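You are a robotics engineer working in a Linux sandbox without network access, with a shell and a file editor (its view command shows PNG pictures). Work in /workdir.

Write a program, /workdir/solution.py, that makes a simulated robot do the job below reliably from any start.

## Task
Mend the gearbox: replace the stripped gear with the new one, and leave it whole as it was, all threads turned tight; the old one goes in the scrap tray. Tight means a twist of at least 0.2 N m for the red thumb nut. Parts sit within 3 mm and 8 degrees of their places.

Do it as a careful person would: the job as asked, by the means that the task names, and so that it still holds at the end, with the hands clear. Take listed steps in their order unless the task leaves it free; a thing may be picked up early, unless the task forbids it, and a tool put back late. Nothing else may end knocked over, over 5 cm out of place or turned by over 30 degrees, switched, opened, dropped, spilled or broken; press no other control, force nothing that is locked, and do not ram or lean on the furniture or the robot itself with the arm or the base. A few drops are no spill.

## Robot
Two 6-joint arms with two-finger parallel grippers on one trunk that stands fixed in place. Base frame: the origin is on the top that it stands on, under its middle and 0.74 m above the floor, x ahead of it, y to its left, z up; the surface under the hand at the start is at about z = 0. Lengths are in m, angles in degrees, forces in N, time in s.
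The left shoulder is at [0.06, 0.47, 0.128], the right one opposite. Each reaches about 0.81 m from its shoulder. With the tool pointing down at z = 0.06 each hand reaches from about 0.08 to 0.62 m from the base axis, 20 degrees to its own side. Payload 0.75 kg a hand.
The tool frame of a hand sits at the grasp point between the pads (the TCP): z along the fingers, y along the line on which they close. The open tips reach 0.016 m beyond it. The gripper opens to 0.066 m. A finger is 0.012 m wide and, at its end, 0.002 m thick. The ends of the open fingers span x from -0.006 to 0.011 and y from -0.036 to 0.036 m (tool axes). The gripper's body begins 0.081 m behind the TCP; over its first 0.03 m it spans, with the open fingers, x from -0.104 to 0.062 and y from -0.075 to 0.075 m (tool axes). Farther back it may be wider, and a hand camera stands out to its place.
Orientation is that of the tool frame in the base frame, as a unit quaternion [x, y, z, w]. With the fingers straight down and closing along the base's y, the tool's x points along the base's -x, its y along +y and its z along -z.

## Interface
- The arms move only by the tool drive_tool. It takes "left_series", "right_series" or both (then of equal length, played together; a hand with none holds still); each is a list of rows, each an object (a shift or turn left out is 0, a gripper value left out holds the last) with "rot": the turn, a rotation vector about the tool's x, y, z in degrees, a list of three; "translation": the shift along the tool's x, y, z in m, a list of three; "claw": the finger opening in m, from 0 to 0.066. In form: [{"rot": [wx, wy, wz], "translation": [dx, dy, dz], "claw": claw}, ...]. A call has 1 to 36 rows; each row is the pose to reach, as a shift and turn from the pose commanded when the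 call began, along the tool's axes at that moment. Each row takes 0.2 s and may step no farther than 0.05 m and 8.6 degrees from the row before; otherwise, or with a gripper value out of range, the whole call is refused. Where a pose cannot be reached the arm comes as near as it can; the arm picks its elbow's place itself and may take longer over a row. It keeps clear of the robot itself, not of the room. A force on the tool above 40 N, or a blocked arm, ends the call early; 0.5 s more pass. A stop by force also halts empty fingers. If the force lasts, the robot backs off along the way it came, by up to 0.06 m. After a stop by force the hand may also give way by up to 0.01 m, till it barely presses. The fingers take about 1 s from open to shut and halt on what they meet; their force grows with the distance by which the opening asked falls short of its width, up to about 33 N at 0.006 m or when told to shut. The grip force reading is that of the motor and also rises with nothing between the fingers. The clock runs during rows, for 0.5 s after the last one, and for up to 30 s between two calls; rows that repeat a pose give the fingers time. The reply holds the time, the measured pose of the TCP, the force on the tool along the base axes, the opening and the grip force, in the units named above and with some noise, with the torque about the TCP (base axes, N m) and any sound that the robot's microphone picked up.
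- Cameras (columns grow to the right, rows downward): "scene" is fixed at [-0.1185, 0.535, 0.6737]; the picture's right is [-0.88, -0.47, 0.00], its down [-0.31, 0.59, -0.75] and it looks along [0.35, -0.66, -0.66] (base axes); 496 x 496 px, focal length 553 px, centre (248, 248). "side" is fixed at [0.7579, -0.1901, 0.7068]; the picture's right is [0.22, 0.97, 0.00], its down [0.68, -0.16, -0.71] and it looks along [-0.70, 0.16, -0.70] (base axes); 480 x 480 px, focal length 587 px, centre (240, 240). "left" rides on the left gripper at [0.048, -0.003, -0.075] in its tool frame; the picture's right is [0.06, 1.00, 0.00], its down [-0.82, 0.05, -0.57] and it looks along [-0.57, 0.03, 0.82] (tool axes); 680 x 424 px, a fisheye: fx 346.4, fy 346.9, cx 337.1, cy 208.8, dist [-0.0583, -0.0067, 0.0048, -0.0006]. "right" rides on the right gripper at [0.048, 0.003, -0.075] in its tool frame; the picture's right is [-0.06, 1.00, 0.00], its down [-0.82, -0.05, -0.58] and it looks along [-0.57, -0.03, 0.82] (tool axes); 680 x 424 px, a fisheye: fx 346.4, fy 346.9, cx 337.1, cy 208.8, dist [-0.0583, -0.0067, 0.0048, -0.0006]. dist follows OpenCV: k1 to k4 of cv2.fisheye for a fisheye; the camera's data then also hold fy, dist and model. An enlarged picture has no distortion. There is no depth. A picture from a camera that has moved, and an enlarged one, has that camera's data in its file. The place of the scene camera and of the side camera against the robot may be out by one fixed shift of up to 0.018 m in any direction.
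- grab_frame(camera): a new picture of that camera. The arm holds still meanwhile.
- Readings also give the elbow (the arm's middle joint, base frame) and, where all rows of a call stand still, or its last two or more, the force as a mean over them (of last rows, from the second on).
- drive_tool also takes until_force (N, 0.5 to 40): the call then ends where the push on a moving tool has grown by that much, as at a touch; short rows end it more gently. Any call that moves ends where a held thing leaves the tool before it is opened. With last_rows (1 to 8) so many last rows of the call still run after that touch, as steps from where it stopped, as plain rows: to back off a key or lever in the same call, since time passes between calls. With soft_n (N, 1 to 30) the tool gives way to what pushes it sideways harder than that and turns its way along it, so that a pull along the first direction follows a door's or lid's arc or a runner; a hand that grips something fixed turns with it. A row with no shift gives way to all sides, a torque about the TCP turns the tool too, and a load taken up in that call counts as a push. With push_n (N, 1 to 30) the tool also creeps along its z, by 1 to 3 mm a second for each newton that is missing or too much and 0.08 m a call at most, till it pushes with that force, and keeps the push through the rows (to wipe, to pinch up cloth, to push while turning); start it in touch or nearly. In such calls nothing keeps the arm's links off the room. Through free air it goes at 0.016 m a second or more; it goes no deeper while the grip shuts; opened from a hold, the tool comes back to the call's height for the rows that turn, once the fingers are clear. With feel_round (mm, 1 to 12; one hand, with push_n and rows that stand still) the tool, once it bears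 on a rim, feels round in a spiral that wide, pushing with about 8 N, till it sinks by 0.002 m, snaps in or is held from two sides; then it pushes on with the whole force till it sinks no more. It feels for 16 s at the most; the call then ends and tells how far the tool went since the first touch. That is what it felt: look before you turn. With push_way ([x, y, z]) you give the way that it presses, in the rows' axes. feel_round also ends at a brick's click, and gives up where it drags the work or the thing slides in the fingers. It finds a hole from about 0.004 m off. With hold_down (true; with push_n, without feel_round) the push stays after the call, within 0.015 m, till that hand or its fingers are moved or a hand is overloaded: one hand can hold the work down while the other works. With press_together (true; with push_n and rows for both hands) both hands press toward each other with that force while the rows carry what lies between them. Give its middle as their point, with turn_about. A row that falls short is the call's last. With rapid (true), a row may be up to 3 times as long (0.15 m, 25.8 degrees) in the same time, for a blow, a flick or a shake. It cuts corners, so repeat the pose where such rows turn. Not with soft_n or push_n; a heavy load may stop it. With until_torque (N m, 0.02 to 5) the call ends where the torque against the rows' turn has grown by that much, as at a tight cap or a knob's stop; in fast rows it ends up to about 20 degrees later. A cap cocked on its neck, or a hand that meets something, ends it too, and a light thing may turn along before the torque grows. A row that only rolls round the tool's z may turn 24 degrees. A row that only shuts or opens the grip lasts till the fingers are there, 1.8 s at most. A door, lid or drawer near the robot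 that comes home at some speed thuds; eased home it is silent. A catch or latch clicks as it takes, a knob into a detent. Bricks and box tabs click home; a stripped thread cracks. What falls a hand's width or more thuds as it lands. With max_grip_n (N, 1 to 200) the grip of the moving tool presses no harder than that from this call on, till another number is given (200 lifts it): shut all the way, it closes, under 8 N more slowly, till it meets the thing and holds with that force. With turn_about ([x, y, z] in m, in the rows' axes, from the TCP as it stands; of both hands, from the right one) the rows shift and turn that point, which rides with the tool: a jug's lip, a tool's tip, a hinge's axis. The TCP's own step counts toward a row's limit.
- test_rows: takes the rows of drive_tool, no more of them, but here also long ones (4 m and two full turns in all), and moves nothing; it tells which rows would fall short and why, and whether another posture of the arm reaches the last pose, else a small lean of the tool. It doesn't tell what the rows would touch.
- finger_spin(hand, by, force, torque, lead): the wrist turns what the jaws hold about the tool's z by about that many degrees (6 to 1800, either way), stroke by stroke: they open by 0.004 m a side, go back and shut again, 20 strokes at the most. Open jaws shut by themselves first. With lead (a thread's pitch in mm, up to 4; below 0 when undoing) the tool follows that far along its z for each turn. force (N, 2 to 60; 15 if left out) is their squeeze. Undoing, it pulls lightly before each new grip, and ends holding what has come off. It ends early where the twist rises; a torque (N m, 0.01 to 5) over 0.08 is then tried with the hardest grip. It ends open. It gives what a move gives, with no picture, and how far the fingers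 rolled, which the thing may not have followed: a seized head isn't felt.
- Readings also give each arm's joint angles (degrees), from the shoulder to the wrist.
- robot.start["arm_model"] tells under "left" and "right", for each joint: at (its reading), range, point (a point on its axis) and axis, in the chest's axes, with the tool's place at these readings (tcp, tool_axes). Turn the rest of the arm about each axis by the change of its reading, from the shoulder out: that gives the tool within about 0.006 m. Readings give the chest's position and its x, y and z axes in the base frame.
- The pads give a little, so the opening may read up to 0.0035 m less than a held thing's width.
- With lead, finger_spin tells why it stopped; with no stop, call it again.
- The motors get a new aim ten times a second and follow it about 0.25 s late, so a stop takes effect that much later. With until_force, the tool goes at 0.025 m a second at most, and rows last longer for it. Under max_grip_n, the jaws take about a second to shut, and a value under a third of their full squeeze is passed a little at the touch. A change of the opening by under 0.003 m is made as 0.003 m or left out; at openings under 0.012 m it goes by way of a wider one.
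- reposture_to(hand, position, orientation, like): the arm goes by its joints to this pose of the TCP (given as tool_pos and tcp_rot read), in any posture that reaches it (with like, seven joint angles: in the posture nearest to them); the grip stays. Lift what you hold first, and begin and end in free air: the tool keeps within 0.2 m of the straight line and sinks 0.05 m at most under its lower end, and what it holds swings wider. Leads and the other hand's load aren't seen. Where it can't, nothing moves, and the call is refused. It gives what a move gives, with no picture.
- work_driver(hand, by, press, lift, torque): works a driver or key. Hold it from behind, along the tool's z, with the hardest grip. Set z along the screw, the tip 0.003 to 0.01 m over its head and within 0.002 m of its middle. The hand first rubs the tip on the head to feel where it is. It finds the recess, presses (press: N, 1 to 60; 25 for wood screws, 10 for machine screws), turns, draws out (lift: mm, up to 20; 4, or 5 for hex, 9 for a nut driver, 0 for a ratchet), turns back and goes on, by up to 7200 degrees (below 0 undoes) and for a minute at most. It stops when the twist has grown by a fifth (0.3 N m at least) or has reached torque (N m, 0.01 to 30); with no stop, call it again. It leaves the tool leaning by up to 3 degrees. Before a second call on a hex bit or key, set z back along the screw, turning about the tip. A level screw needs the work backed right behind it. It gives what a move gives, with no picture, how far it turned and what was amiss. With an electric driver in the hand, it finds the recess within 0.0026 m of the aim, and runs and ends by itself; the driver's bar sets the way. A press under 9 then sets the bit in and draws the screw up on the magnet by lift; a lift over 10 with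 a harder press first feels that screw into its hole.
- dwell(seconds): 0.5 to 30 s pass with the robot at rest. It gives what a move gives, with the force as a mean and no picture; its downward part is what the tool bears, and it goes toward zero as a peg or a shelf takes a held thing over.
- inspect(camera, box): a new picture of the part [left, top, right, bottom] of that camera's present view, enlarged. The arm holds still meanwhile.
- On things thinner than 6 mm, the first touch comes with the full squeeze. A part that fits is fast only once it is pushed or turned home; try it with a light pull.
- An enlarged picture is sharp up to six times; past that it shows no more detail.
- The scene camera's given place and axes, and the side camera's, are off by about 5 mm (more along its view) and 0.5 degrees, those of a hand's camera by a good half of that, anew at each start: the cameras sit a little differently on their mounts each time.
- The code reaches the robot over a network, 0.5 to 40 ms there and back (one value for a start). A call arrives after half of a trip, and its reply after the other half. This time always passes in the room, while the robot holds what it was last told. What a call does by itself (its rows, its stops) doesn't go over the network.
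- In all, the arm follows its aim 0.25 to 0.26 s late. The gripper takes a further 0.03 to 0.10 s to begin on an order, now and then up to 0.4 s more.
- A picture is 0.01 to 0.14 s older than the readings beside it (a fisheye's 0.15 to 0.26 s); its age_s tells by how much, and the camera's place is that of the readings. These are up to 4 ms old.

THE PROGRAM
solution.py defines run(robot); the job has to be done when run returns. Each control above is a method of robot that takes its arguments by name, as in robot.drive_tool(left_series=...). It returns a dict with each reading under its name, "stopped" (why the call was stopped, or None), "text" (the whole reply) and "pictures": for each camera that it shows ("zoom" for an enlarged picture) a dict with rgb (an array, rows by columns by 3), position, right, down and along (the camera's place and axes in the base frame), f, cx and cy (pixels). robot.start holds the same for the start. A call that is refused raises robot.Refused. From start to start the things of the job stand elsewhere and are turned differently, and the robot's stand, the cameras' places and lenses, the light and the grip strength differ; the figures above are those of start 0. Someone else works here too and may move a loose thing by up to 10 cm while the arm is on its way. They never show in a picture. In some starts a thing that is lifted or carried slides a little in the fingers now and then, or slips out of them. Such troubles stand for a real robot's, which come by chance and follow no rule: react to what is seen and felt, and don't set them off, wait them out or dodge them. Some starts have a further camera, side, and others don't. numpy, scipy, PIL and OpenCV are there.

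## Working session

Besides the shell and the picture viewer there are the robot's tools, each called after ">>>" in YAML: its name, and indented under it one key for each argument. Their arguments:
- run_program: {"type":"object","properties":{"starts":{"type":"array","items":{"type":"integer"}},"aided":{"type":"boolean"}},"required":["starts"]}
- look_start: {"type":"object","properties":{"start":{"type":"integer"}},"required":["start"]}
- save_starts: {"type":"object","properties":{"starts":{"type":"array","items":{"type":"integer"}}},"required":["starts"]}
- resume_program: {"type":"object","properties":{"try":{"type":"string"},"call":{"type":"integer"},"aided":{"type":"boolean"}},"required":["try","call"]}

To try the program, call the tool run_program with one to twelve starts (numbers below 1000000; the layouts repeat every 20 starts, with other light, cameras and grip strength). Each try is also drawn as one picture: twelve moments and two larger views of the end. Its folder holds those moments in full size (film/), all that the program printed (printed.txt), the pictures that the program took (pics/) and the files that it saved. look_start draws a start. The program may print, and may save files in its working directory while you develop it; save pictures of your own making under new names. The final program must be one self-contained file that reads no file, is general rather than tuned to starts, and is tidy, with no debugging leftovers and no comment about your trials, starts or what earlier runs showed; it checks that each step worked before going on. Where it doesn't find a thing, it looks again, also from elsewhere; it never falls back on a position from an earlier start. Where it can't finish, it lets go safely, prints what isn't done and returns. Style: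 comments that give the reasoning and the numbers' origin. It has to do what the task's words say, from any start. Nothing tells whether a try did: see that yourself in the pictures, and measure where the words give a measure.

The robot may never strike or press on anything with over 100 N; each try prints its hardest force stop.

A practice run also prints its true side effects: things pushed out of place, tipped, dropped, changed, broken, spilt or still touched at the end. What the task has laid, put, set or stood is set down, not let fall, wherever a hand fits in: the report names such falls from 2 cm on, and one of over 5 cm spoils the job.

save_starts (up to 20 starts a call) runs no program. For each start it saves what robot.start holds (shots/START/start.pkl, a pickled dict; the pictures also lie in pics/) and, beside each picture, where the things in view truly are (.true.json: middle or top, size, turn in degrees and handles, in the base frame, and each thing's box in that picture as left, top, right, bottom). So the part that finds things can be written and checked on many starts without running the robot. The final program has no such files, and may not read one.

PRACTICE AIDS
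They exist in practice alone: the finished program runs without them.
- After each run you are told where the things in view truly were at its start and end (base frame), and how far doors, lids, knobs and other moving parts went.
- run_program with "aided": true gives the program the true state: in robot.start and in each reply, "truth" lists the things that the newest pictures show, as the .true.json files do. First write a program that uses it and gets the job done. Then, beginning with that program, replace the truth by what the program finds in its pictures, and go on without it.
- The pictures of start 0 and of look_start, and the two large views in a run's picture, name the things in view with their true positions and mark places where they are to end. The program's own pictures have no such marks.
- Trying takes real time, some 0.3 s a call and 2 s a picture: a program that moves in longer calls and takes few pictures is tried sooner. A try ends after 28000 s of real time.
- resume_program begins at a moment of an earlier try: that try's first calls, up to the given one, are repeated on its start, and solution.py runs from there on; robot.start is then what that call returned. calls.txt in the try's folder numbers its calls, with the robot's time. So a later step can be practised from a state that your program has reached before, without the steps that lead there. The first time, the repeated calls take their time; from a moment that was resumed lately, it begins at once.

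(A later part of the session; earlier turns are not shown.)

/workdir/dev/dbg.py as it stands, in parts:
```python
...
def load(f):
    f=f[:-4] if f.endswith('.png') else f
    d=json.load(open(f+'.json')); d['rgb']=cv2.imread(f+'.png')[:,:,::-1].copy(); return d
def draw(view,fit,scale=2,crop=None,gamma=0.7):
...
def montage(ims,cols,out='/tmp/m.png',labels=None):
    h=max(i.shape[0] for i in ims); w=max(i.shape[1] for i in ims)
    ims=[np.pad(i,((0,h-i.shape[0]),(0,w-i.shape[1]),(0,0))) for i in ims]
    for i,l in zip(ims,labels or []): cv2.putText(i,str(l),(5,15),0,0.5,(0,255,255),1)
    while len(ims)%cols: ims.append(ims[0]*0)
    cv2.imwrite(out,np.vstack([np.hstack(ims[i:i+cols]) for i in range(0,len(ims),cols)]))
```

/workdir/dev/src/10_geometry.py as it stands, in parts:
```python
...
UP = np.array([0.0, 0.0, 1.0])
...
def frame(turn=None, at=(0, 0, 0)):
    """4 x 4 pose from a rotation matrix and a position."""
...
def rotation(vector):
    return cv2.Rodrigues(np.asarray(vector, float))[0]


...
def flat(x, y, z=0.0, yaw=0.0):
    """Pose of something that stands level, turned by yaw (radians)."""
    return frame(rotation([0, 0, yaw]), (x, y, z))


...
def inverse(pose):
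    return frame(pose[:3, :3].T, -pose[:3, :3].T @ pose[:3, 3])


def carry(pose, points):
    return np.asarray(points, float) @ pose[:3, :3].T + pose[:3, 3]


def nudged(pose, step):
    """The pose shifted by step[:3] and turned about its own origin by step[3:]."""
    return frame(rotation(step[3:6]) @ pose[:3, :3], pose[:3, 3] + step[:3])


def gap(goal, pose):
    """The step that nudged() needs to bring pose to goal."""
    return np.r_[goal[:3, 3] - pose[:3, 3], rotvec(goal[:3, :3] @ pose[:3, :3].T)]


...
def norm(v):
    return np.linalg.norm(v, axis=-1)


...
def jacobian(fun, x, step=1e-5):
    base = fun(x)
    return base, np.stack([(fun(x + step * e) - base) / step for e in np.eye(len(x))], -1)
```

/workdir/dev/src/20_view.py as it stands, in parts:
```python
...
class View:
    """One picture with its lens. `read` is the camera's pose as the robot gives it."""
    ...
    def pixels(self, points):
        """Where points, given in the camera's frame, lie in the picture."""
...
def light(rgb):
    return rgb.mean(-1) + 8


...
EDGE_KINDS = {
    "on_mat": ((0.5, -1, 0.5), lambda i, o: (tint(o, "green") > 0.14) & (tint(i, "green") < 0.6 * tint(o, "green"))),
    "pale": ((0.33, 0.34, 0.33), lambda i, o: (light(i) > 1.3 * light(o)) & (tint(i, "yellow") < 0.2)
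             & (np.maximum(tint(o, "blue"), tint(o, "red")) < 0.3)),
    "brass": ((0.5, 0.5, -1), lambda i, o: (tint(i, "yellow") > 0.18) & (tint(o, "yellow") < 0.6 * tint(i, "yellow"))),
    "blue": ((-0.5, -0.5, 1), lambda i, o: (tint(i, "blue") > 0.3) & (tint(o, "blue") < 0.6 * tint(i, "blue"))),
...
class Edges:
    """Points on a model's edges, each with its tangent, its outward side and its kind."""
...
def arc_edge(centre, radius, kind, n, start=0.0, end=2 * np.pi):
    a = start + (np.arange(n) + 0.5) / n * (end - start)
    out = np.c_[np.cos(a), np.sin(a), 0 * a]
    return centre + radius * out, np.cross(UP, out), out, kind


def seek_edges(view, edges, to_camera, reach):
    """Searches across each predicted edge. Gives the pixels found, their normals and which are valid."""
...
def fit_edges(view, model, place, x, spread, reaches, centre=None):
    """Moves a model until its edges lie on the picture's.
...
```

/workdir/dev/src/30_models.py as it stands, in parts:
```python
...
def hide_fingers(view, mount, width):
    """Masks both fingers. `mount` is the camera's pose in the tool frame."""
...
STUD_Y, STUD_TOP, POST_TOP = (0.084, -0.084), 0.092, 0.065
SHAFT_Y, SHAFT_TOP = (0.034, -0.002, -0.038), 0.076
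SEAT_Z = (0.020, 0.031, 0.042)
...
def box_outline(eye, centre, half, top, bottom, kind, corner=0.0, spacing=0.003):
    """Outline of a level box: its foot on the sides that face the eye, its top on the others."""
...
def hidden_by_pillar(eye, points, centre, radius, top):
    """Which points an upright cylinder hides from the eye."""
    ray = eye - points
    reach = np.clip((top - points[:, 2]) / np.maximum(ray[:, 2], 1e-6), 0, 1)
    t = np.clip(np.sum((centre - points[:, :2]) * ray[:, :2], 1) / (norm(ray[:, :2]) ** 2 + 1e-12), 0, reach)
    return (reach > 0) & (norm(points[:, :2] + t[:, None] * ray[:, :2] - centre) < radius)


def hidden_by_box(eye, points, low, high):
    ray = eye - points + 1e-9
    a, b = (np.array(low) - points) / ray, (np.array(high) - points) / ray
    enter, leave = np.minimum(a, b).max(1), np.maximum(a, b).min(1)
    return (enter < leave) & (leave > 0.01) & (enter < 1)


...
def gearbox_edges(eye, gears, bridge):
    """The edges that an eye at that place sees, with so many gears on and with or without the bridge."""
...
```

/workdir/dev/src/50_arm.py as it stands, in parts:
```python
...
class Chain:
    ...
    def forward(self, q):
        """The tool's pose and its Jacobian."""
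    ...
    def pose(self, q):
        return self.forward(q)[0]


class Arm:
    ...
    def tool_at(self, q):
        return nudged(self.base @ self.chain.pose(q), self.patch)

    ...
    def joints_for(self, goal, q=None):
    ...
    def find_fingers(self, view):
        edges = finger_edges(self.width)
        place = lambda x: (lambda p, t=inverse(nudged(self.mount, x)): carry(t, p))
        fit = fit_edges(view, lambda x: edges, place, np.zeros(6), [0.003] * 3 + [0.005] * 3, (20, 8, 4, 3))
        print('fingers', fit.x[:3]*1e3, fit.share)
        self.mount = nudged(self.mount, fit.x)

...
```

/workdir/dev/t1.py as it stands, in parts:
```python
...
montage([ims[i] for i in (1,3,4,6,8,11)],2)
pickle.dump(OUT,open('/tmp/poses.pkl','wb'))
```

View /tmp/m.png

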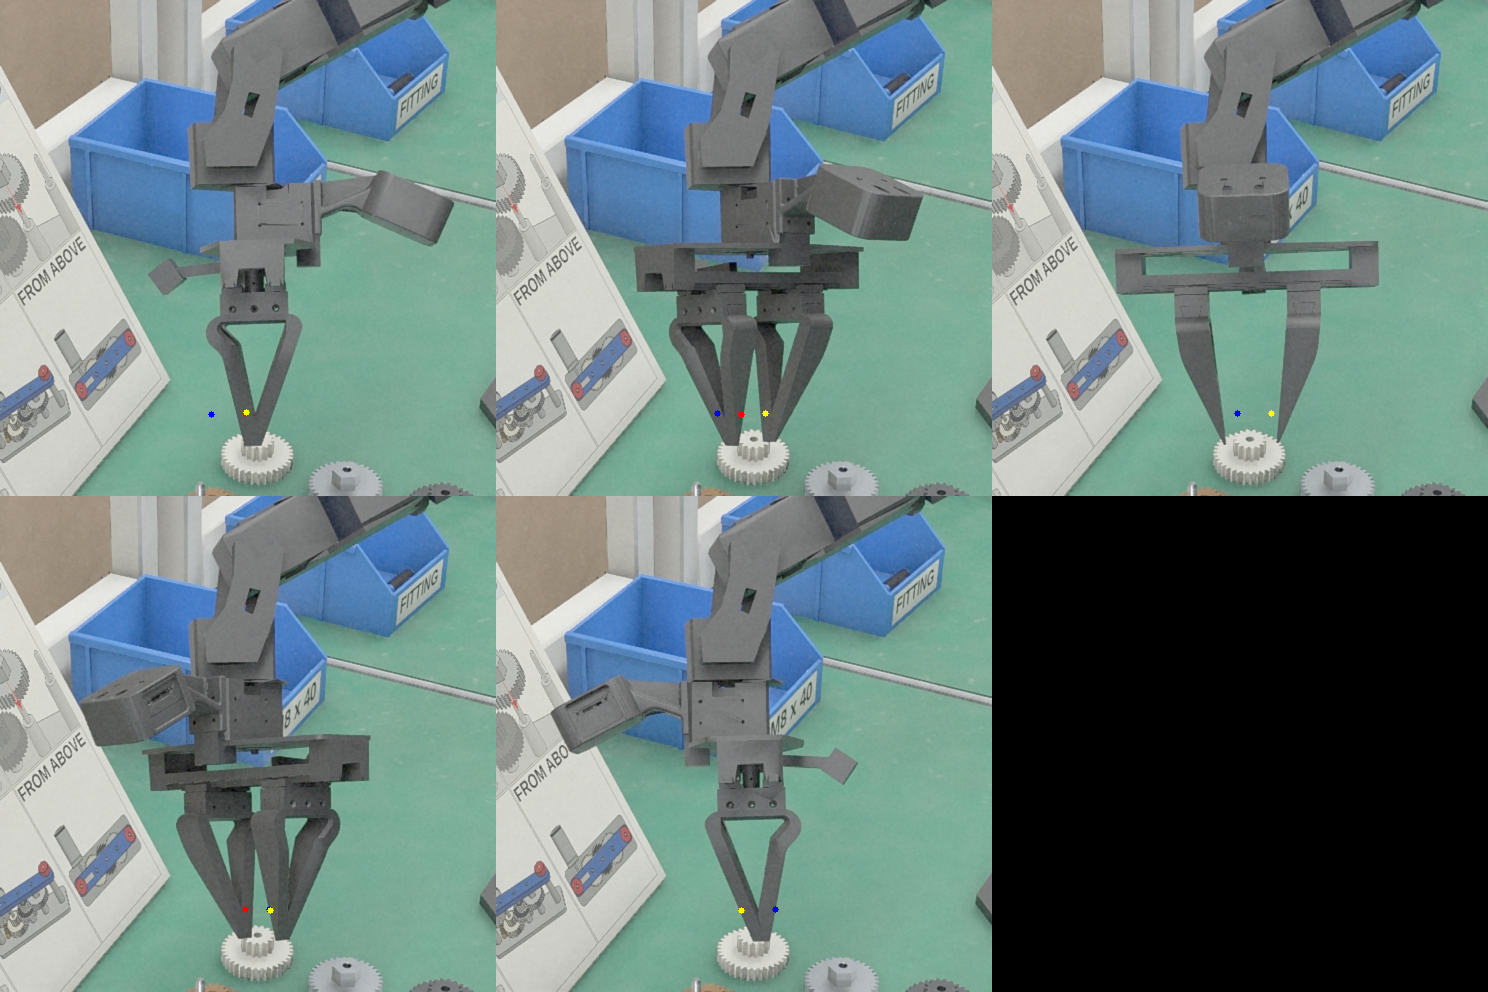

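```bash
cd /workdir; cat > /tmp/a.py <<'EOF'
exec(open('/workdir/dev/dbg.py').read())
L=pickle.load(open('/workdir/runs/018_start0/log.pkl','rb'))
ims=[l['pic']['rgb'][:,:,::-1].copy() for l in L if l['tag']=='zoom']
print([i.shape for i in ims])
ims=ims[:4]+[L[0]['pic']['rgb'][:,:,::-1].copy(),L[28]['pic']['rgb'][:,:,::-1].copy()]
montage(ims,2)
EOF
python3 /tmp/a.py
```

```text
[(680, 680, 3), (680, 680, 3), (680, 680, 3), (680, 680, 3), (680, 680, 3)]
```

View /tmp/m.png

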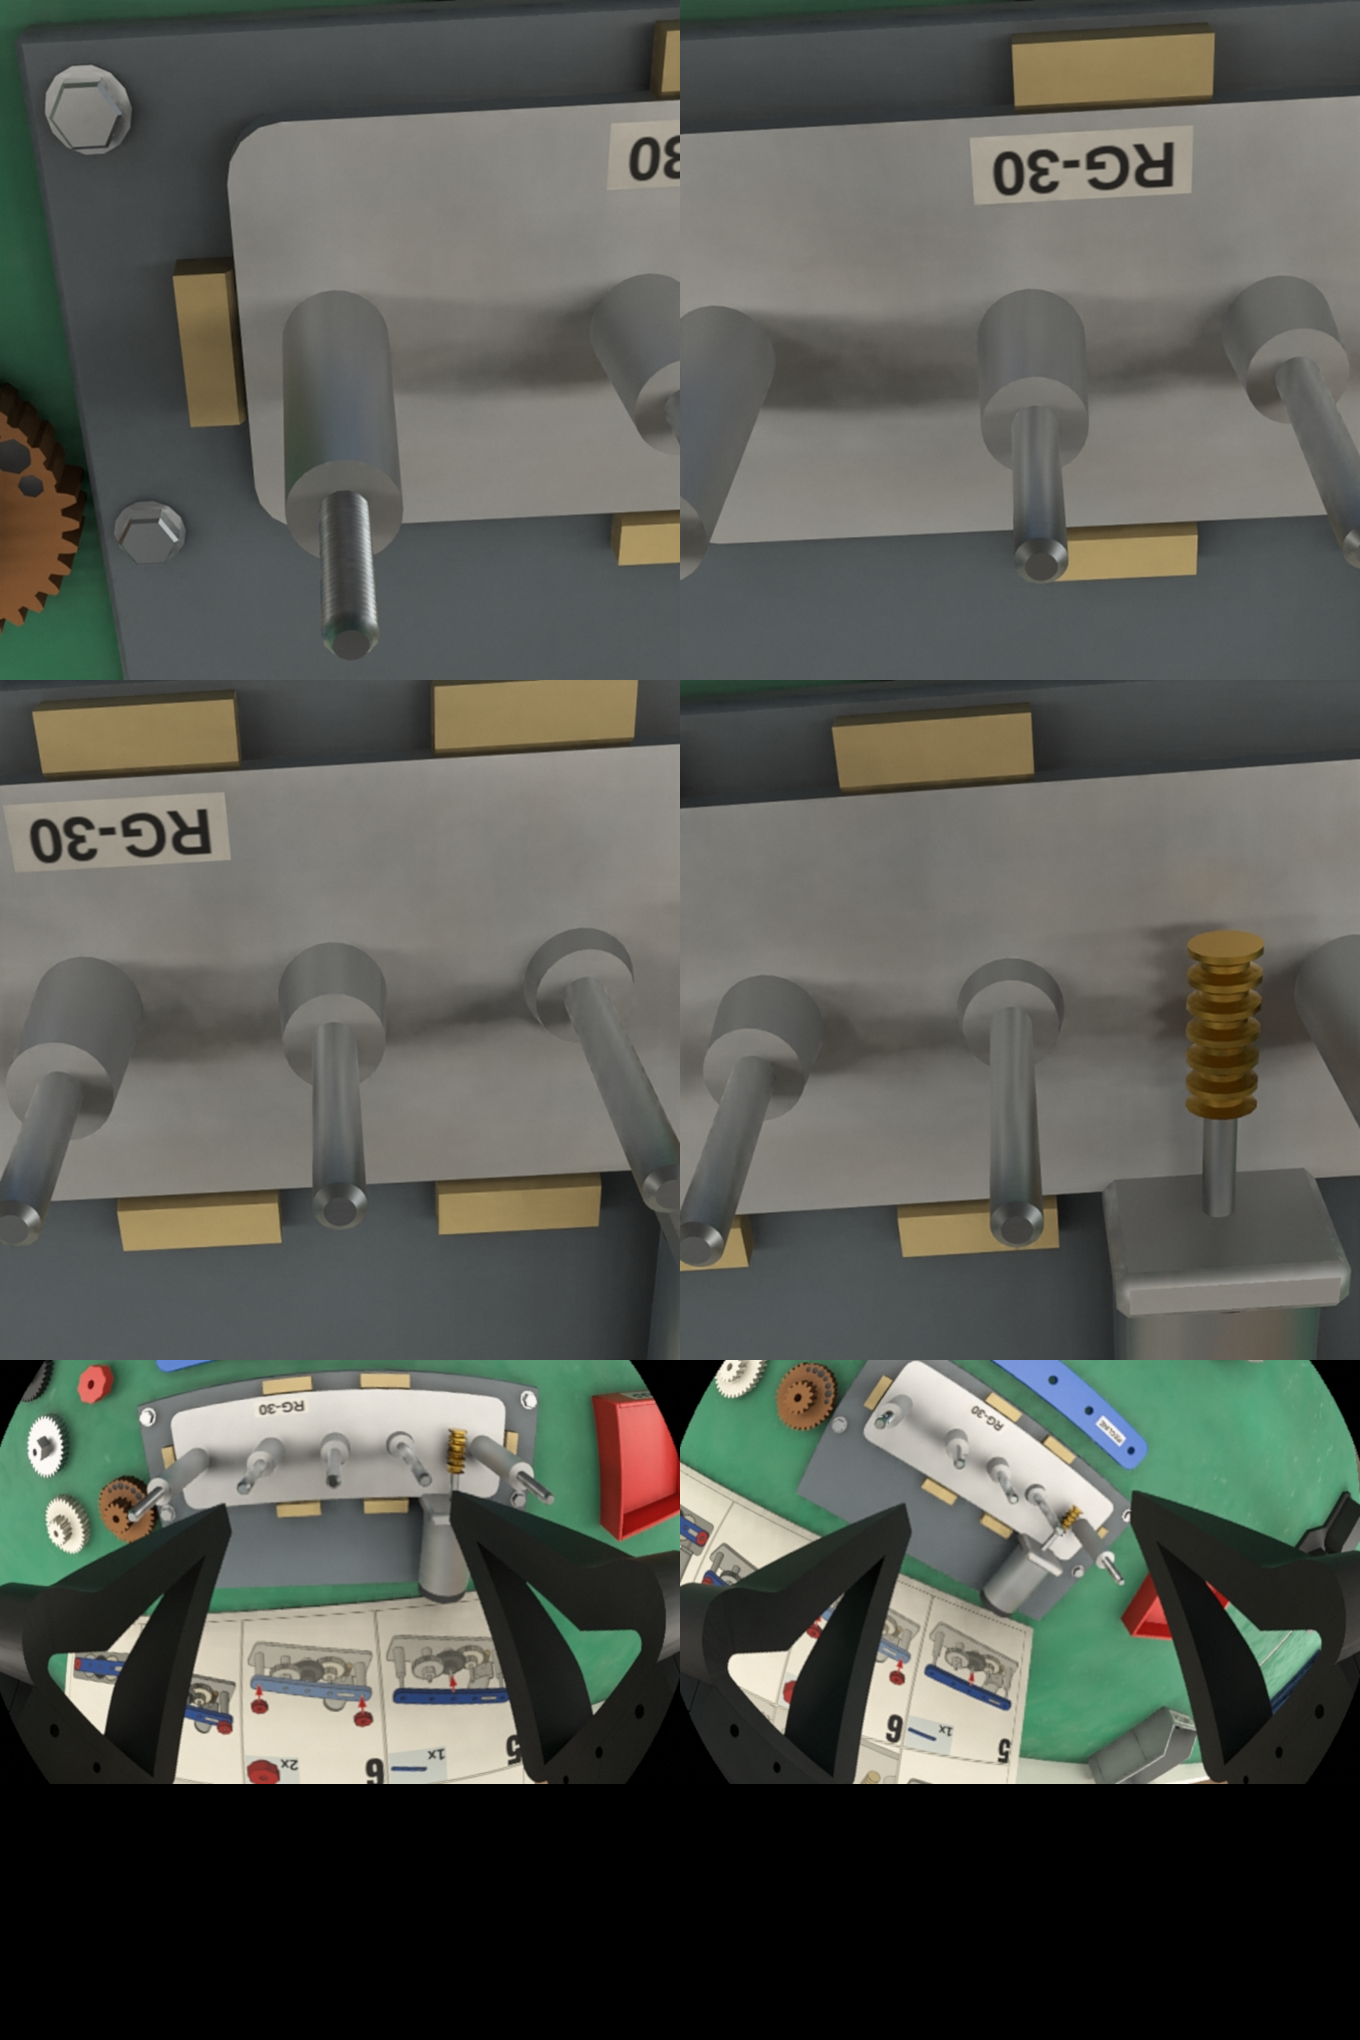

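```bash
cd /workdir; cat > dev/ba1.py <<'EOF'
exec(open('/workdir/dev/dbg.py').read())
EDGE_KINDS['any']=((.33,.34,.33),lambda i,o: light(o)>1.12*light(i))
EDGE_KINDS['any2']=((-.33,-.34,-.33),lambda i,o: light(i)>1.12*light(o))
EDGE_KINDS['any'],EDGE_KINDS['any2']=(EDGE_KINDS['any2'][0],EDGE_KINDS['any'][1]),(EDGE_KINDS['any'][0],EDGE_KINDS['any2'][1])
L=pickle.load(open('/workdir/runs/018_start0/log.pkl','rb'))
import types
A=pickle.load
D0=dict(fx0=-.0435,fx1=.098,fy0=-.1255,fy1=.1255,fz=.008,fz0=0.,px=.032,py=.098,pz=.014,ox=0,oy=0,bz=.014,bx=.0375,bw=.004,by=.026,bl=.013,ey=.1035,ew=.004,el=.012,
  pr=.007,py0=.084,py1=-.084,ptop=.065,sr=.003,s0=.034,s1=-.002,s2=-.038,stop=.076,tr=.003,ttop=.092,sx=0.,cr=.007)
def pillar(eye,c,r,z0,z1,kind,n):
    d=eye[:2]-c; a=np.arctan2(d[1],d[0]); h=np.arccos(r/max(norm(d),r*1.01)); out=[]
    for s in (-1,1):
        o=np.r_[np.cos(a+s*h),np.sin(a+s*h),0]; p=np.r_[c,0]+r*o
        out.append((p+UP*np.linspace(z0,z1,n)[:,None],np.tile(UP,(n,1)),np.tile(o,(n,1)),kind))
    return out,a,h
def line_edge(a,b,out,kind,spacing=0.003):
    a,b=np.asarray(a,float),np.asarray(b,float); n=8 if kind=='brass' else 40
    return a+(np.arange(n)[:,None]+.5)/n*(b-a),np.tile((b-a)/norm(b-a),(n,1)),np.tile(out,(n,1)),kind
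def model(eye,d):
    d=types.SimpleNamespace(**d); o=np.r_[d.ox,d.oy]
    P=box_outline(eye,np.r_[(d.fx0+d.fx1)/2,(d.fy0+d.fy1)/2],((d.fx1-d.fx0)/2,(d.fy1-d.fy0)/2),d.fz,d.fz0,'on_mat')
    for x,y,dx,dy in [(x,y,d.bw,d.bl) for x in (-d.bx,d.bx) for y in (-d.by,d.by)]+[(0,y,d.el,d.ew) for y in (-d.ey,d.ey)]:
        P+=box_outline(eye,o+(x,y),(dx,dy),d.bz,d.bz,'brass')
    P+=box_outline(eye,(0,0),(d.px,d.py),d.pz,d.pz,'pale',.008)
    n0=sum(len(p[0]) for p in P)
    for kind in ('any','any2'):
        for y in (d.py0,d.py1):
            c=np.r_[d.sx,y]
            e,a,h=pillar(eye,c,d.pr,.02,d.ptop-.002,kind,14); P+=e
            P.append(arc_edge(np.r_[c,d.ptop],d.pr,kind,8,a+h,a+2*np.pi-h))
            e,a,h=pillar(eye,c,d.tr,.074,d.ttop-.002,kind,8); P+=e
            P.append(arc_edge(np.r_[c,d.ttop-.001],d.tr,kind,4,a+h+.5,a+2*np.pi-h-.5))
        for y,z in zip((d.s0,d.s1,d.s2),SEAT_Z):
            c=np.r_[d.sx,y]
            e,a,h=pillar(eye,c,d.sr,z+.012,d.stop-.002,kind,12); P+=e
            P.append(arc_edge(np.r_[c,d.stop-.001],d.sr,kind,4,a+h+.5,a+2*np.pi-h-.5))
    E=Edges(P); E.n0=n0; return E
def hidden(eye,E):
    p=E.points; h=hidden_by_box(eye,p,(.026,.04,.009),(.098,.085,.046))
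    q=p+.0015*E.out
    for y in STUD_Y: h|=hidden_by_pillar(eye,q,(0,y),.0078,POST_TOP)&(p[:,2]<.0645)|hidden_by_pillar(eye,q,(0,y),.0038,STUD_TOP)
    for y,z in zip(SHAFT_Y,SEAT_Z): h|=hidden_by_pillar(eye,q,(0,y),.0078,z)|hidden_by_pillar(eye,q,(0,y),.0038,SHAFT_TOP)
    return h
S=pickle.load(open('/workdir/shots/0/start.pkl','rb'))
arm=Arm(types.SimpleNamespace(start=S),'right'); arm.find_fingers(View(S['pictures']['right']))
views=[];poses=[];meta=[]
last=None
for l in L:
    v=View(l['pic'])
    if l['tag']=='zoom': T=last
    else:
        hide_fingers(v,arm.mount,l['width']); T=l['tool']@arm.mount
        place=lambda x:(lambda p,t=inverse(nudged(T,x)):carry(t,p))
        f=fit_edges(v,lambda x:gearbox_edges(nudged(T,x)[:3,3],0,False),place,np.zeros(6),[.005]*3+[.02]*3,(16,8,4,3,3))
        T=nudged(T,f.x); last=T
        if f.share<.6 or f.met<150: print('bad',len(views),f.share,f.met)
    views.append(v); poses.append(T); meta.append(l)
names=[k for k in D0 if k not in ('py0','py1','pz','cr')]
d=dict(D0)
for it in range(7):
    nd=len(names); H=np.zeros((nd,nd)); g=np.zeros(nd); keep=[]; allm=[]
    for v,T in zip(views,poses):
        zoom=v.dist is None; k=3 if zoom else 1
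        eye=T[:3,3]; E=model(eye,d); tc=lambda p,t=inverse(T):carry(t,p)
        found,nrm,valid,shown=seek_edges(v,E,tc,(3 if it<3 else 2)*(2 if zoom else 1)); valid&=~hidden(eye,E)
        if it<1: valid[E.n0:]=False
        res=lambda T,pts:np.sum((v.pixels(carry(inverse(T),pts))-found)*nrm,1)/k
        m,Jp=jacobian(lambda x:res(nudged(T,x),E.points),np.zeros(6))
        Jd=np.stack([(res(T,model(eye,{**d,n:d[n]+1e-5}).points)-m)/1e-5 for n in names],1)
        w=valid/(1+(m/(1 if it<4 else .6))**2)**2
        Hp=Jp.T@(Jp*w[:,None])+np.eye(6)*1e2; B=Jp.T@(Jd*w[:,None]); gp=Jp.T@(w*m); Hi=np.linalg.inv(Hp)
        H+=Jd.T@(Jd*w[:,None])-B.T@Hi@B; g+=Jd.T@(w*m)-B.T@Hi@gp; keep.append((Hi,B,gp,E,found,nrm,valid,shown,m)); allm.append(m[valid])
    pr=np.eye(nd)/.0005**2; dd=-np.linalg.solve(H+pr,g+pr@np.array([d[n]-D0[n] for n in names]))
    for n,s in zip(names,dd): d[n]+=s
    poses=[nudged(T,-Hi@(gp+B@dd)) for T,(Hi,B,gp,*_) in zip(poses,keep)]
    print(it,np.median(np.abs(np.concatenate(allm))))
sg=np.sqrt(np.diag(np.linalg.inv(H+pr)))*.5
print({n:(round(d[n]*1e3,2),round(s*1e3,2)) for n,s in zip(names,sg)}.__repr__().replace('np.float64',''))
pickle.dump([(T,k[0],{a:b for a,b in l.items() if a!='pic'},v.read) for T,k,l,v in zip(poses,keep,meta,views)],open('/tmp/poses.pkl','wb'))
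ims=[]
for i in (0,28,31,40):
    Hi,B,gp,E,found,nrm,valid,shown,m=keep[i]; f=types.SimpleNamespace(x=0,debug=(E,found,nrm,valid,valid,m,lambda x,T=poses[i]:(lambda p:carry(inverse(T),p))))
    ims.append(draw(views[i],f,1.6,(80,0,600,300)))
montage(ims,2)
EOF
time python3 dev/ba1.py
```

```text
fingers [-1.2494 -0.7338  1.2065] 0.9916666666666667
0 0.24628021289189206
1 0.18170601192558977
2 0.1631640957247488
3 0.1505936677159953
4 0.14967135231961995
5 0.1467632670718046
6 0.14529923010250384
{'fx0': ((-43.6), (0.02)), 'fx1': ((99.2), (0.05)), 'fy0': ((-125.65), (0.04)), 'fy1': ((126.16), (0.05)), 'fz': ((6.89), (0.05)), 'fz0': ((1.87), (0.14)), 'px': ((32.05), (0.01)), 'py': ((98.06), (0.03)), 'ox': ((0.28), (0.01)), 'oy': ((0.26), (0.01)), 'bz': ((14.47), (0.04)), 'bx': ((37.38), (0.01)), 'bw': ((4.19), (0.01)), 'by': ((25.97), (0.01)), 'bl': ((13.3), (0.01)), 'ey': ((103.49), (0.03)), 'ew': ((4.17), (0.01)), 'el': ((12.29), (0.01)), 'pr': ((7.43), (0.01)), 'ptop': ((64.22), (0.07)), 'sr': ((2.94), (0.01)), 's0': ((34.04), (0.02)), 's1': ((-1.93), (0.02)), 's2': ((-37.96), (0.02)), 'stop': ((75.68), (0.07)), 'tr': ((2.91), (0.01)), 'ttop': ((91.52), (0.17)), 'sx': ((0.03), (0.02))}
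real	0m43.680s
user	0m43.254s
sys	0m0.433s
```

View /tmp/m.png

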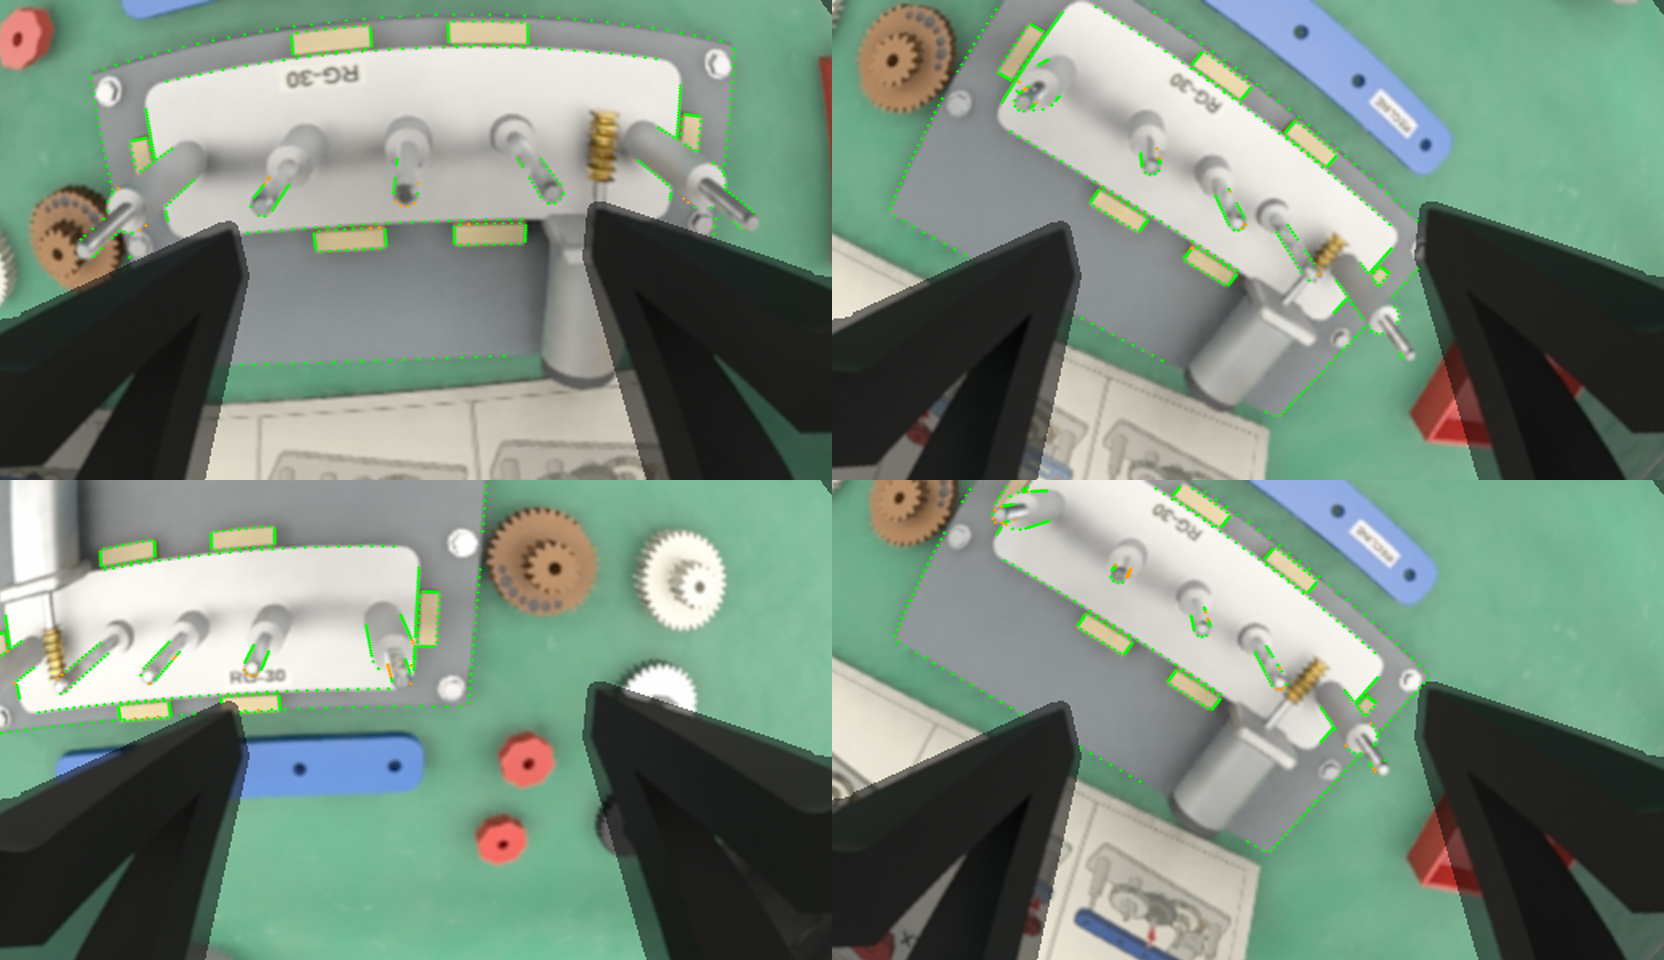

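```bash
cd /workdir; cat > dev/an2.py <<'EOF'
exec(open('/workdir/dev/dbg.py').read())
import types
P=[p for p in pickle.load(open('/tmp/poses.pkl','rb')) if p[2]['tag']!='zoom']
S=pickle.load(open('/workdir/shots/0/start.pkl','rb'))
arm=Arm(types.SimpleNamespace(start=S),'right'); arm.find_fingers(View(S['pictures']['right']))
arm.base=flat(-.25,.05); arm.patch=np.zeros(6)
np.set_printoptions(precision=2,suppress=True,linewidth=200)
for T,C,l,read in P:
    tool=T@inverse(arm.mount); q=arm.joints_for(tool,l['q'])
    print(l['tag'][0],'dq',np.degrees(q-l['q']),'cmd',np.degrees(l['aim']-l['q']),'q',np.degrees(l['q']).round(0),gap(tool,arm.tool_at(l['q']))[:3]*1e3, 'sg',(np.degrees(np.sqrt(np.diag(C)[3:]))*.3).max().round(2))
EOF
python3 dev/an2.py
```

```text
fingers [-1.2489 -0.7873  1.2308] 0.9838709677419355
s dq [-0.13  0.91 -1.46 -1.58  2.18  1.53] cmd [ 0.37 -3.01  0.16 -0.31 -0.97  0.2 ] q [65. 22. 80.  3. 78. 63.] [ 5.35 -3.66  0.  ] sg 0.02
s dq [-0.21  0.99 -1.51 -1.42  2.23  1.4 ] cmd [ 0.3  -4.77 -0.03 -0.24 -1.44 -0.66] q [66. 22. 79.  2. 78. 60.] [ 5.5  -3.61 -0.46] sg 0.03
s dq [-0.16  0.94 -1.4  -1.54  2.09  1.46] cmd [-0.1  -4.87  0.82 -0.15 -1.09 -0.34] q [65. 20. 80.  1. 79. 66.] [ 5.52 -3.65 -0.38] sg 0.02
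s dq [-0.15  0.89 -1.32 -1.52  2.09  1.48] cmd [ 0.   -5.25  1.26 -0.   -1.48 -0.84] q [65. 19. 80.  2. 78. 64.] [ 5.23 -3.85 -0.52] sg 0.03
s dq [-0.19  0.91 -1.42 -1.47  2.2   1.44] cmd [ 0.04 -3.07  0.58 -0.16 -1.46 -0.34] q [67. 21. 79.  1. 78. 65.] [ 5.49 -3.85 -0.24] sg 0.02
s dq [-0.14  0.9  -1.35 -1.57  2.09  1.5 ] cmd [-0.21 -5.21  1.49 -0.03 -1.76 -0.1 ] q [66. 20. 81.  2. 77. 66.] [ 5.46 -3.69 -0.38] sg 0.02
s dq [-0.14  0.98 -1.51 -1.57  2.24  1.49] cmd [-0.16 -3.    0.22 -0.42 -0.79 -0.49] q [65. 20. 80.  2. 78. 60.] [ 5.46 -3.64 -0.21] sg 0.02
s dq [-0.15  0.96 -1.49 -1.49  2.18  1.5 ] cmd [ 0.1  -3.09  0.34 -0.11 -0.96 -0.21] q [65. 21. 78.  1. 79. 65.] [ 5.29 -3.58 -0.25] sg 0.02
s dq [-0.16  0.94 -1.41 -1.51  2.18  1.47] cmd [ 0.31 -5.29  1.42  0.03 -1.59 -0.15] q [66. 21. 79.  1. 78. 67.] [ 5.41 -3.79 -0.46] sg 0.02
s dq [-0.15  0.95 -1.45 -1.54  2.08  1.52] cmd [-0.07 -3.65  0.63 -0.19 -1.34 -0.67] q [66. 21. 78.  1. 79. 62.] [ 5.57 -3.44 -0.29] sg 0.02
s dq [-0.16  0.89 -1.31 -1.57  2.07  1.46] cmd [ 0.33 -5.39  1.54 -0.12 -1.59  0.17] q [67. 20. 80.  2. 78. 67.] [ 5.57 -3.87 -0.52] sg 0.03
s dq [-0.16  0.97 -1.53 -1.5   2.19  1.45] cmd [-0.16 -3.28  0.62 -0.14 -1.23 -0.58] q [66. 21. 78.  1. 79. 65.] [ 5.5  -3.42 -0.1 ] sg 0.02
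s dq [-0.14  0.9  -1.37 -1.51  2.14  1.5 ] cmd [-0.03 -5.45  1.52 -0.04 -1.59 -0.43] q [65. 20. 79.  3. 78. 62.] [ 5.15 -3.88 -0.39] sg 0.02
s dq [-0.2   0.9  -1.36 -1.51  2.1   1.43] cmd [ 0.16 -4.57  0.2  -0.26 -0.92 -0.15] q [67. 20. 79.  1. 78. 63.] [ 5.7  -3.84 -0.36] sg 0.03
s dq [-0.14  0.93 -1.42 -1.56  2.14  1.43] cmd [ 0.06 -2.99  0.68 -0.06 -1.5  -0.21] q [66. 20. 81.  1. 77. 67.] [ 5.47 -3.58 -0.28] sg 0.02
s dq [-0.17  0.89 -1.41 -1.52  2.11  1.45] cmd [-0.07 -2.68 -0.03  0.07 -1.1  -0.47] q [66. 21. 77.  1. 80. 64.] [ 5.49 -3.8  -0.07] sg 0.02
s dq [-0.17  0.92 -1.36 -1.54  2.08  1.45] cmd [ 0.34 -5.47  1.63 -0.2  -1.96 -0.58] q [66. 19. 81.  1. 78. 63.] [ 5.57 -3.75 -0.47] sg 0.02
s dq [-0.14  0.94 -1.48 -1.56  2.15  1.5 ] cmd [-0.23 -2.74 -0.08 -0.19 -1.33 -0.44] q [65. 20. 80.  1. 77. 62.] [ 5.5  -3.47 -0.1 ] sg 0.02
s dq [-0.13  0.98 -1.48 -1.52  2.13  1.45] cmd [ 0.05 -2.89  0.35 -0.15 -1.33 -0.34] q [66. 22. 78.  1. 78. 64.] [ 5.36 -3.37 -0.45] sg 0.02
s dq [-0.16  0.88 -1.33 -1.54  2.07  1.45] cmd [-0.4  -4.94  0.84 -0.06 -1.36 -0.17] q [65. 20. 80.  1. 78. 66.] [ 5.4  -3.88 -0.28] sg 0.02
s dq [-0.12  0.96 -1.42 -1.56  2.13  1.5 ] cmd [ 0.23 -2.65 -0.3  -0.29 -0.8  -0.5 ] q [66. 21. 78.  2. 79. 62.] [ 5.3  -3.65 -0.59] sg 0.02
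s dq [-0.14  0.9  -1.33 -1.56  2.06  1.5 ] cmd [-0.12 -4.77  0.48 -0.33 -1.25  0.14] q [65. 19. 80.  1. 78. 65.] [ 5.34 -3.82 -0.46] sg 0.02
s dq [-0.12  0.94 -1.4  -1.55  2.11  1.5 ] cmd [ 0.01 -3.49 -0.32 -0.17 -0.74 -0.18] q [65. 19. 80.  1. 78. 66.] [ 5.26 -3.61 -0.37] sg 0.02
s dq [-0.18  0.92 -1.4  -1.58  2.12  1.45] cmd [ 0.32 -2.89  0.79 -0.18 -1.42 -0.14] q [66. 20. 80.  1. 78. 66.] [ 5.73 -3.82 -0.28] sg 0.02
s dq [-0.16  0.95 -1.41 -1.5   2.18  1.52] cmd [-0.09 -5.03  0.88 -0.01 -1.24 -0.44] q [66. 19. 82.  1. 77. 64.] [ 5.34 -3.72 -0.4 ] sg 0.02
b dq [-0.21  1.05 -1.51 -1.38  2.41  1.42] cmd [-0.25 -5.48  0.74  0.06 -1.28 -0.37] q [ 63.  19.  72.   6.  85. 163.] [ 4.86 -4.55 -1.27] sg 0.04
b dq [-0.1   1.01 -1.53 -1.67  2.27  1.52] cmd [-0.18 -3.1   0.52 -0.05 -1.09 -0.94] q [ 61.  22.  71.   8.  97. 101.] [ 5.12 -4.42  0.2 ] sg 0.03
b dq [-0.41  0.79 -0.96 -1.4   1.84  1.19] cmd [ 0.21 -4.99  1.38 -0.43 -1.45 -0.49] q [69.  3. 94.  2. 75. 74.] [ 6.47 -4.13 -0.99] sg 0.04
b dq [-0.11  1.06 -1.47 -1.42  2.21  1.54] cmd [-0.17 -2.87  0.41  0.49 -1.03 -1.12] q [60. 10. 88. 12. 77. 14.] [ 4.18 -3.32 -1.35] sg 0.03
b dq [-0.21  0.99 -1.22 -1.36  1.9   1.31] cmd [ 0.19 -4.41  0.84 -0.33 -1.42 -0.42] q [ 63.   6.  97.   0.  80. -28.] [ 5.19 -3.15 -0.  ] sg 0.03
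b dq [-0.09  1.1  -1.67 -1.16  2.34  1.59] cmd [-0.43 -3.15  0.47  0.83 -0.99 -0.97] q [ 58.  23.  67.  10.  87. -81.] [ 3.28 -3.64 -1.29] sg 0.05
b dq [-0.12  0.83 -1.15 -1.41  2.01  1.53] cmd [ 0.3  -4.77  0.78 -0.19 -1.49 -0.55] q [  62.   11.   88.   -3.   85. -125.] [ 4.37 -4.01  0.76] sg 0.04
b dq [-0.09  1.08 -1.89 -1.32  2.47  1.66] cmd [ 0.15 -2.75 -0.54  0.19 -0.36 -0.28] q [ 65.  32.  56.   9. 103. -79.] [ 4.21 -3.79  0.78] sg 0.05
b dq [-0.08  0.97 -1.32 -1.46  1.96  1.44] cmd [-0.29 -4.96  1.18  0.04 -1.43 -0.16] q [ 60.  11.  84.  -0.  91. -25.] [ 4.59 -3.36  0.5 ] sg 0.03
b dq [-0.09  1.09 -1.79 -1.41  2.34  1.67] cmd [ 0.74 -3.18  0.59  0.08 -1.76 -1.1 ] q [67. 25. 64.  8. 86. 12.] [ 4.74 -3.16 -0.85] sg 0.04
b dq [-0.26  0.96 -1.18 -1.46  1.9   1.36] cmd [-0.37 -5.02  1.23  0.22 -1.34 -0.69] q [61.  5. 90.  6. 79. 61.] [ 5.45 -3.94 -1.35] sg 0.03
b dq [-0.16  0.89 -1.31 -1.59  2.25  1.46] cmd [ 0.07 -2.93  0.55  0.06 -1.23 -0.42] q [ 64.  21.  79.  12.  84. 109.] [ 5.01 -4.7  -0.82] sg 0.02
b dq [-0.1   0.86 -1.23 -1.7   2.15  1.49] cmd [ 0.24 -3.36  0.69 -0.46 -1.09  0.05] q [ 69.  23.  66.  -2. 101. 149.] [ 5.18 -4.57  0.66] sg 0.06
b dq [-0.16  0.87 -1.3  -1.52  2.1   1.45] cmd [ 0.23 -3.74  1.62 -0.08 -1.57 -0.45] q [ 66.  23.  66.   5.  87. 116.] [ 5.19 -4.54 -1.1 ] sg 0.03
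b dq [-0.29  0.92 -1.32 -1.57  2.12  1.24] cmd [ 0.23 -5.54  2.   -0.6  -1.35 -0.29] q [70. 18. 78. -2. 91. 83.] [ 6.67 -4.01  0.68] sg 0.03
b dq [-0.09  1.   -1.48 -1.47  2.15  1.57] cmd [-0.3  -2.98  0.17  0.33 -0.71 -0.98] q [63. 16. 76.  9. 84. 19.] [ 4.56 -3.48 -0.96] sg 0.03
b dq [-0.25  1.05 -1.36 -1.31  2.13  1.35] cmd [-0.59 -4.71  1.31  0.12 -1.01 -1.49] q [ 58.   1.  94.   8.  87. -43.] [ 4.81 -3.72  0.13] sg 0.04
b dq [-0.16  0.94 -1.23 -1.31  2.04  1.4 ] cmd [ 0.01 -3.7   1.25 -0.17 -1.43 -0.62] q [ 62.   2.  97.   2.  77. -80.] [ 4.39 -3.47 -0.15] sg 0.05
b dq [-0.05  0.83 -1.19 -1.46  2.06  1.6 ] cmd [ 0.17 -3.07  0.56 -0.48 -1.01 -0.46] q [  64.    9.   86.   -2.   86. -107.] [ 4.18 -3.8   0.77] sg 0.03
b dq [-0.25  0.95 -1.29 -1.09  2.24  1.4 ] cmd [-0.41 -5.01  1.16  0.87 -1.25 -0.84] q [ 58.  10.  91.  17.  75. -72.] [ 3.23 -3.87 -1.42] sg 0.04
b dq [-0.1   1.33 -2.41 -1.36  2.67  1.5 ] cmd [ 0.28 -3.23  0.31 -0.56 -0.81 -0.05] q [ 67.  39.  48.  -0. 100. -30.] [ 4.55 -3.34  0.97] sg 0.03
b dq [-0.2   0.93 -1.26 -1.53  1.97  1.43] cmd [-0.12 -4.89  1.27 -0.13 -1.58 -0.26] q [65. 12. 88.  5. 90. 16.] [ 5.69 -3.51  0.34] sg 0.03
b dq [-0.28  0.96 -1.45 -1.6   2.17  1.29] cmd [ 0.3  -3.22  0.41 -0.75 -1.02  0.18] q [69. 18. 75.  1. 94. 64.] [ 6.69 -3.83  0.81] sg 0.04
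b dq [-0.19  0.86 -1.08 -1.48  2.04  1.32] cmd [-0.28 -4.96  1.34  0.   -1.58 -0.38] q [ 65.   7.  93.   7.  70. 120.] [ 4.69 -4.08 -1.78] sg 0.03
b dq [-0.43  0.95 -1.11 -1.37  2.08  1.12] cmd [-0.41 -4.69  1.25  0.1  -1.02 -0.42] q [ 64.  -0.  96.   6.  78. 142.] [ 5.97 -4.59 -1.23] sg 0.06
b dq [-0.12  1.55 -2.75 -1.59  3.01  1.56] cmd [ 0.29 -4.06  2.2  -0.37 -1.9  -0.94] q [ 70.  44.  35.   8. 112. 119.] [ 5.34 -4.8  -0.18] sg 0.03
b dq [-0.23  0.98 -1.36 -1.53  2.18  1.43] cmd [-0.11 -4.9   1.12  0.12 -1.71 -0.87] q [65. 14. 89.  8. 75. 73.] [ 5.55 -3.83 -1.02] sg 0.03
b dq [-0.15  1.11 -1.82 -1.34  2.33  1.54] cmd [ 1.32 -3.21 -0.06  0.1  -1.8  -4.17] q [66. 26. 63.  2. 85. 14.] [ 5.05 -3.36 -0.42] sg 0.04
b dq [-0.14  1.25 -2.03 -1.31  2.42  1.62] cmd [ 0.66 -3.63  1.09  0.43 -1.41 -1.71] q [ 61.  28.  55.   7. 101. -19.] [ 4.61 -3.72 -0.28] sg 0.04
b dq [-0.12  1.   -1.51 -1.34  2.26  1.45] cmd [-0.05 -5.02  1.04  0.02 -1.5  -0.78] q [ 65.  15.  82.   4.  83. -64.] [ 4.54 -3.27 -0.  ] sg 0.05
z dq [-0.32  0.95 -1.18 -1.46  1.92  1.25] cmd [-0.25 -4.64  0.84 -0.32 -1.26 -0.69] q [ 65.   4. 105.   2.  69.  63.] [ 5.88 -3.46 -0.43] sg 0.04
z dq [-0.27  0.88 -1.26 -1.47  2.08  1.29] cmd [-0.08 -2.75  0.06 -0.24 -1.02 -0.38] q [68. 12. 95.  1. 72. 66.] [ 5.88 -3.61 -0.11] sg 0.03
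z dq [-0.26  0.89 -1.35 -1.47  2.2   1.36] cmd [ 0.2  -2.73 -0.04 -0.41 -0.91  0.14] q [69. 18. 85.  2. 75. 67.] [ 6.04 -3.87 -0.24] sg 0.03
z dq [-0.22  0.86 -1.42 -1.46  2.19  1.42] cmd [ 0.07 -2.7  -0.13 -0.44 -1.03 -0.45] q [71. 25. 74.  1. 79. 70.] [ 6.01 -3.68 -0.01] sg 0.04
z dq [-0.15  1.05 -1.85 -1.52  2.47  1.53] cmd [ 0.24 -3.84  1.71 -0.85 -1.69 -0.31] q [73. 37. 54.  1. 86. 71.] [ 5.77 -3.94 -0.18] sg 0.04
```

```bash
cd /workdir; cat > dev/an3.py <<'EOF'
exec(open('/workdir/dev/dbg.py').read())
import types
from scipy.optimize import least_squares
P=[p for p in pickle.load(open('/tmp/poses.pkl','rb')) if p[2]['tag']!='zoom'][20:]
S=pickle.load(open('/workdir/shots/0/start.pkl','rb'))
arm=Arm(types.SimpleNamespace(start=S),'right'); arm.find_fingers(View(S['pictures']['right']))
np.set_printoptions(precision=2,suppress=True,linewidth=200)
ch=arm.chain
def levers(q):
    T,J=ch.forward(q)
    # downward load at the hand's middle
    r=-.1*T[:3,2]; Jc=J[:3]+np.cross(J[3:].T,r).T
    return -Jc[2], np.sin(q[1])
def pred(x,l,use):
    q=l['q']; lv,up=levers(q)
    dq=x[:6]+x[6:12]*lv/.4*use[0]; dq[1]+=x[12]*up*use[0]
    T=flat(-.25+x[13],.05+x[14],x[15]*use[1],0)@frame(rotation(x[16:19]*[use[2],use[2],1]))@ch.pose(q+dq)
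    return T@nudged(arm.mount,x[19:25]*use[3])
sig=np.r_[[.03]*6,[.02]*7,.002,.002,.003,.02,.02,.02,[.001]*3,[.01]*3]
for use in ((0,0,0,0),(0,0,0,1),(1,0,0,1),(1,1,0,1),(1,1,1,1),(0,1,1,1)):
    def res(x):
        out=[]
        for T,C,l,read in P:
            out.append(gap(T@inverse(arm.mount),pred(x,l,use)@inverse(arm.mount)))
        return np.array(out)
    r=least_squares(lambda x:np.r_[(res(x)/np.repeat([.0002,.001],3)).ravel(),x/sig],np.zeros(25),x_scale=sig)
    x=r.x; e=res(x)
    print(use,'rms',e[:,:3].std(0)*1e3,np.degrees(e[:,3:].std(0)),'max',np.abs(e[:,:3]).max()*1e3)
    print('   off',np.degrees(x[:6]),'sag',np.degrees(x[6:13]),'base',x[13:16]*1e3,np.degrees(x[16:19]),'mount',x[19:22]*1e3,np.degrees(x[22:]))
EOF
python3 dev/an3.py
```

```text
fingers [-1.2489 -0.7873  1.2308] 0.9838709677419355
(0, 0, 0, 0) rms [0.52 0.44 0.27] [0.08 0.11 0.05] max 1.2846448262514576
   off [-0.31  0.11 -0.14 -1.44  1.73  1.92] sag [-0.  0. -0. -0. -0.  0.  0.] base [0.09 1.44 0.  ] [0.   0.   0.63] mount [0. 0. 0.] [0. 0. 0.]
(0, 0, 0, 1) rms [0.24 0.16 0.26] [0.05 0.06 0.05] max 0.5679387537434744
   off [-0.27  0.13 -0.25 -1.41  1.85  1.87] sag [-0. -0. -0.  0.  0.  0. -0.] base [0.16 0.93 0.  ] [ 0.   -0.    0.67] mount [-0.51  0.22  0.51] [-0.02 -0.12  0.14]
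(1, 0, 0, 1) rms [0.24 0.16 0.24] [0.04 0.06 0.05] max 0.5507873287700915
   off [-0.23  0.49 -0.33 -1.42  1.83  1.84] sag [-0.   -0.21 -0.04 -0.55  0.11 -0.    0.02] base [ 0.19  0.53 -0.  ] [0.   0.   0.61] mount [-0.53  0.23  0.1 ] [-0.02 -0.12  0.14]
(1, 1, 0, 1) rms [0.24 0.15 0.24] [0.04 0.06 0.05] max 0.5638933764620866
   off [-0.24  0.16 -0.04 -1.42  1.92  1.85] sag [-0.    0.09 -0.48 -0.77  0.21 -0.   -0.17] base [ 0.18  0.65 -1.06] [ 0.   -0.    0.63] mount [-0.53  0.22 -0.39] [-0.02 -0.12  0.14]
(1, 1, 1, 1) rms [0.23 0.15 0.25] [0.04 0.06 0.04] max 0.5390283480792846
   off [-0.19  0.25 -0.07 -1.52  1.92  1.85] sag [ 0.    0.07 -0.47 -0.74  0.22 -0.   -0.14] base [ 0.09  1.13 -0.07] [0.11 0.06 0.57] mount [-0.55  0.21 -0.29] [-0.02 -0.12  0.14]
(0, 1, 1, 1) rms [0.23 0.15 0.25] [0.04 0.06 0.04] max 0.5848221295339795
   off [-0.22  0.28 -0.34 -1.51  1.96  1.87] sag [-0. -0.  0. -0. -0. -0. -0.] base [0.04 1.63 0.63] [0.19 0.03 0.62] mount [-0.54  0.21  0.12] [-0.02 -0.12  0.15]
```

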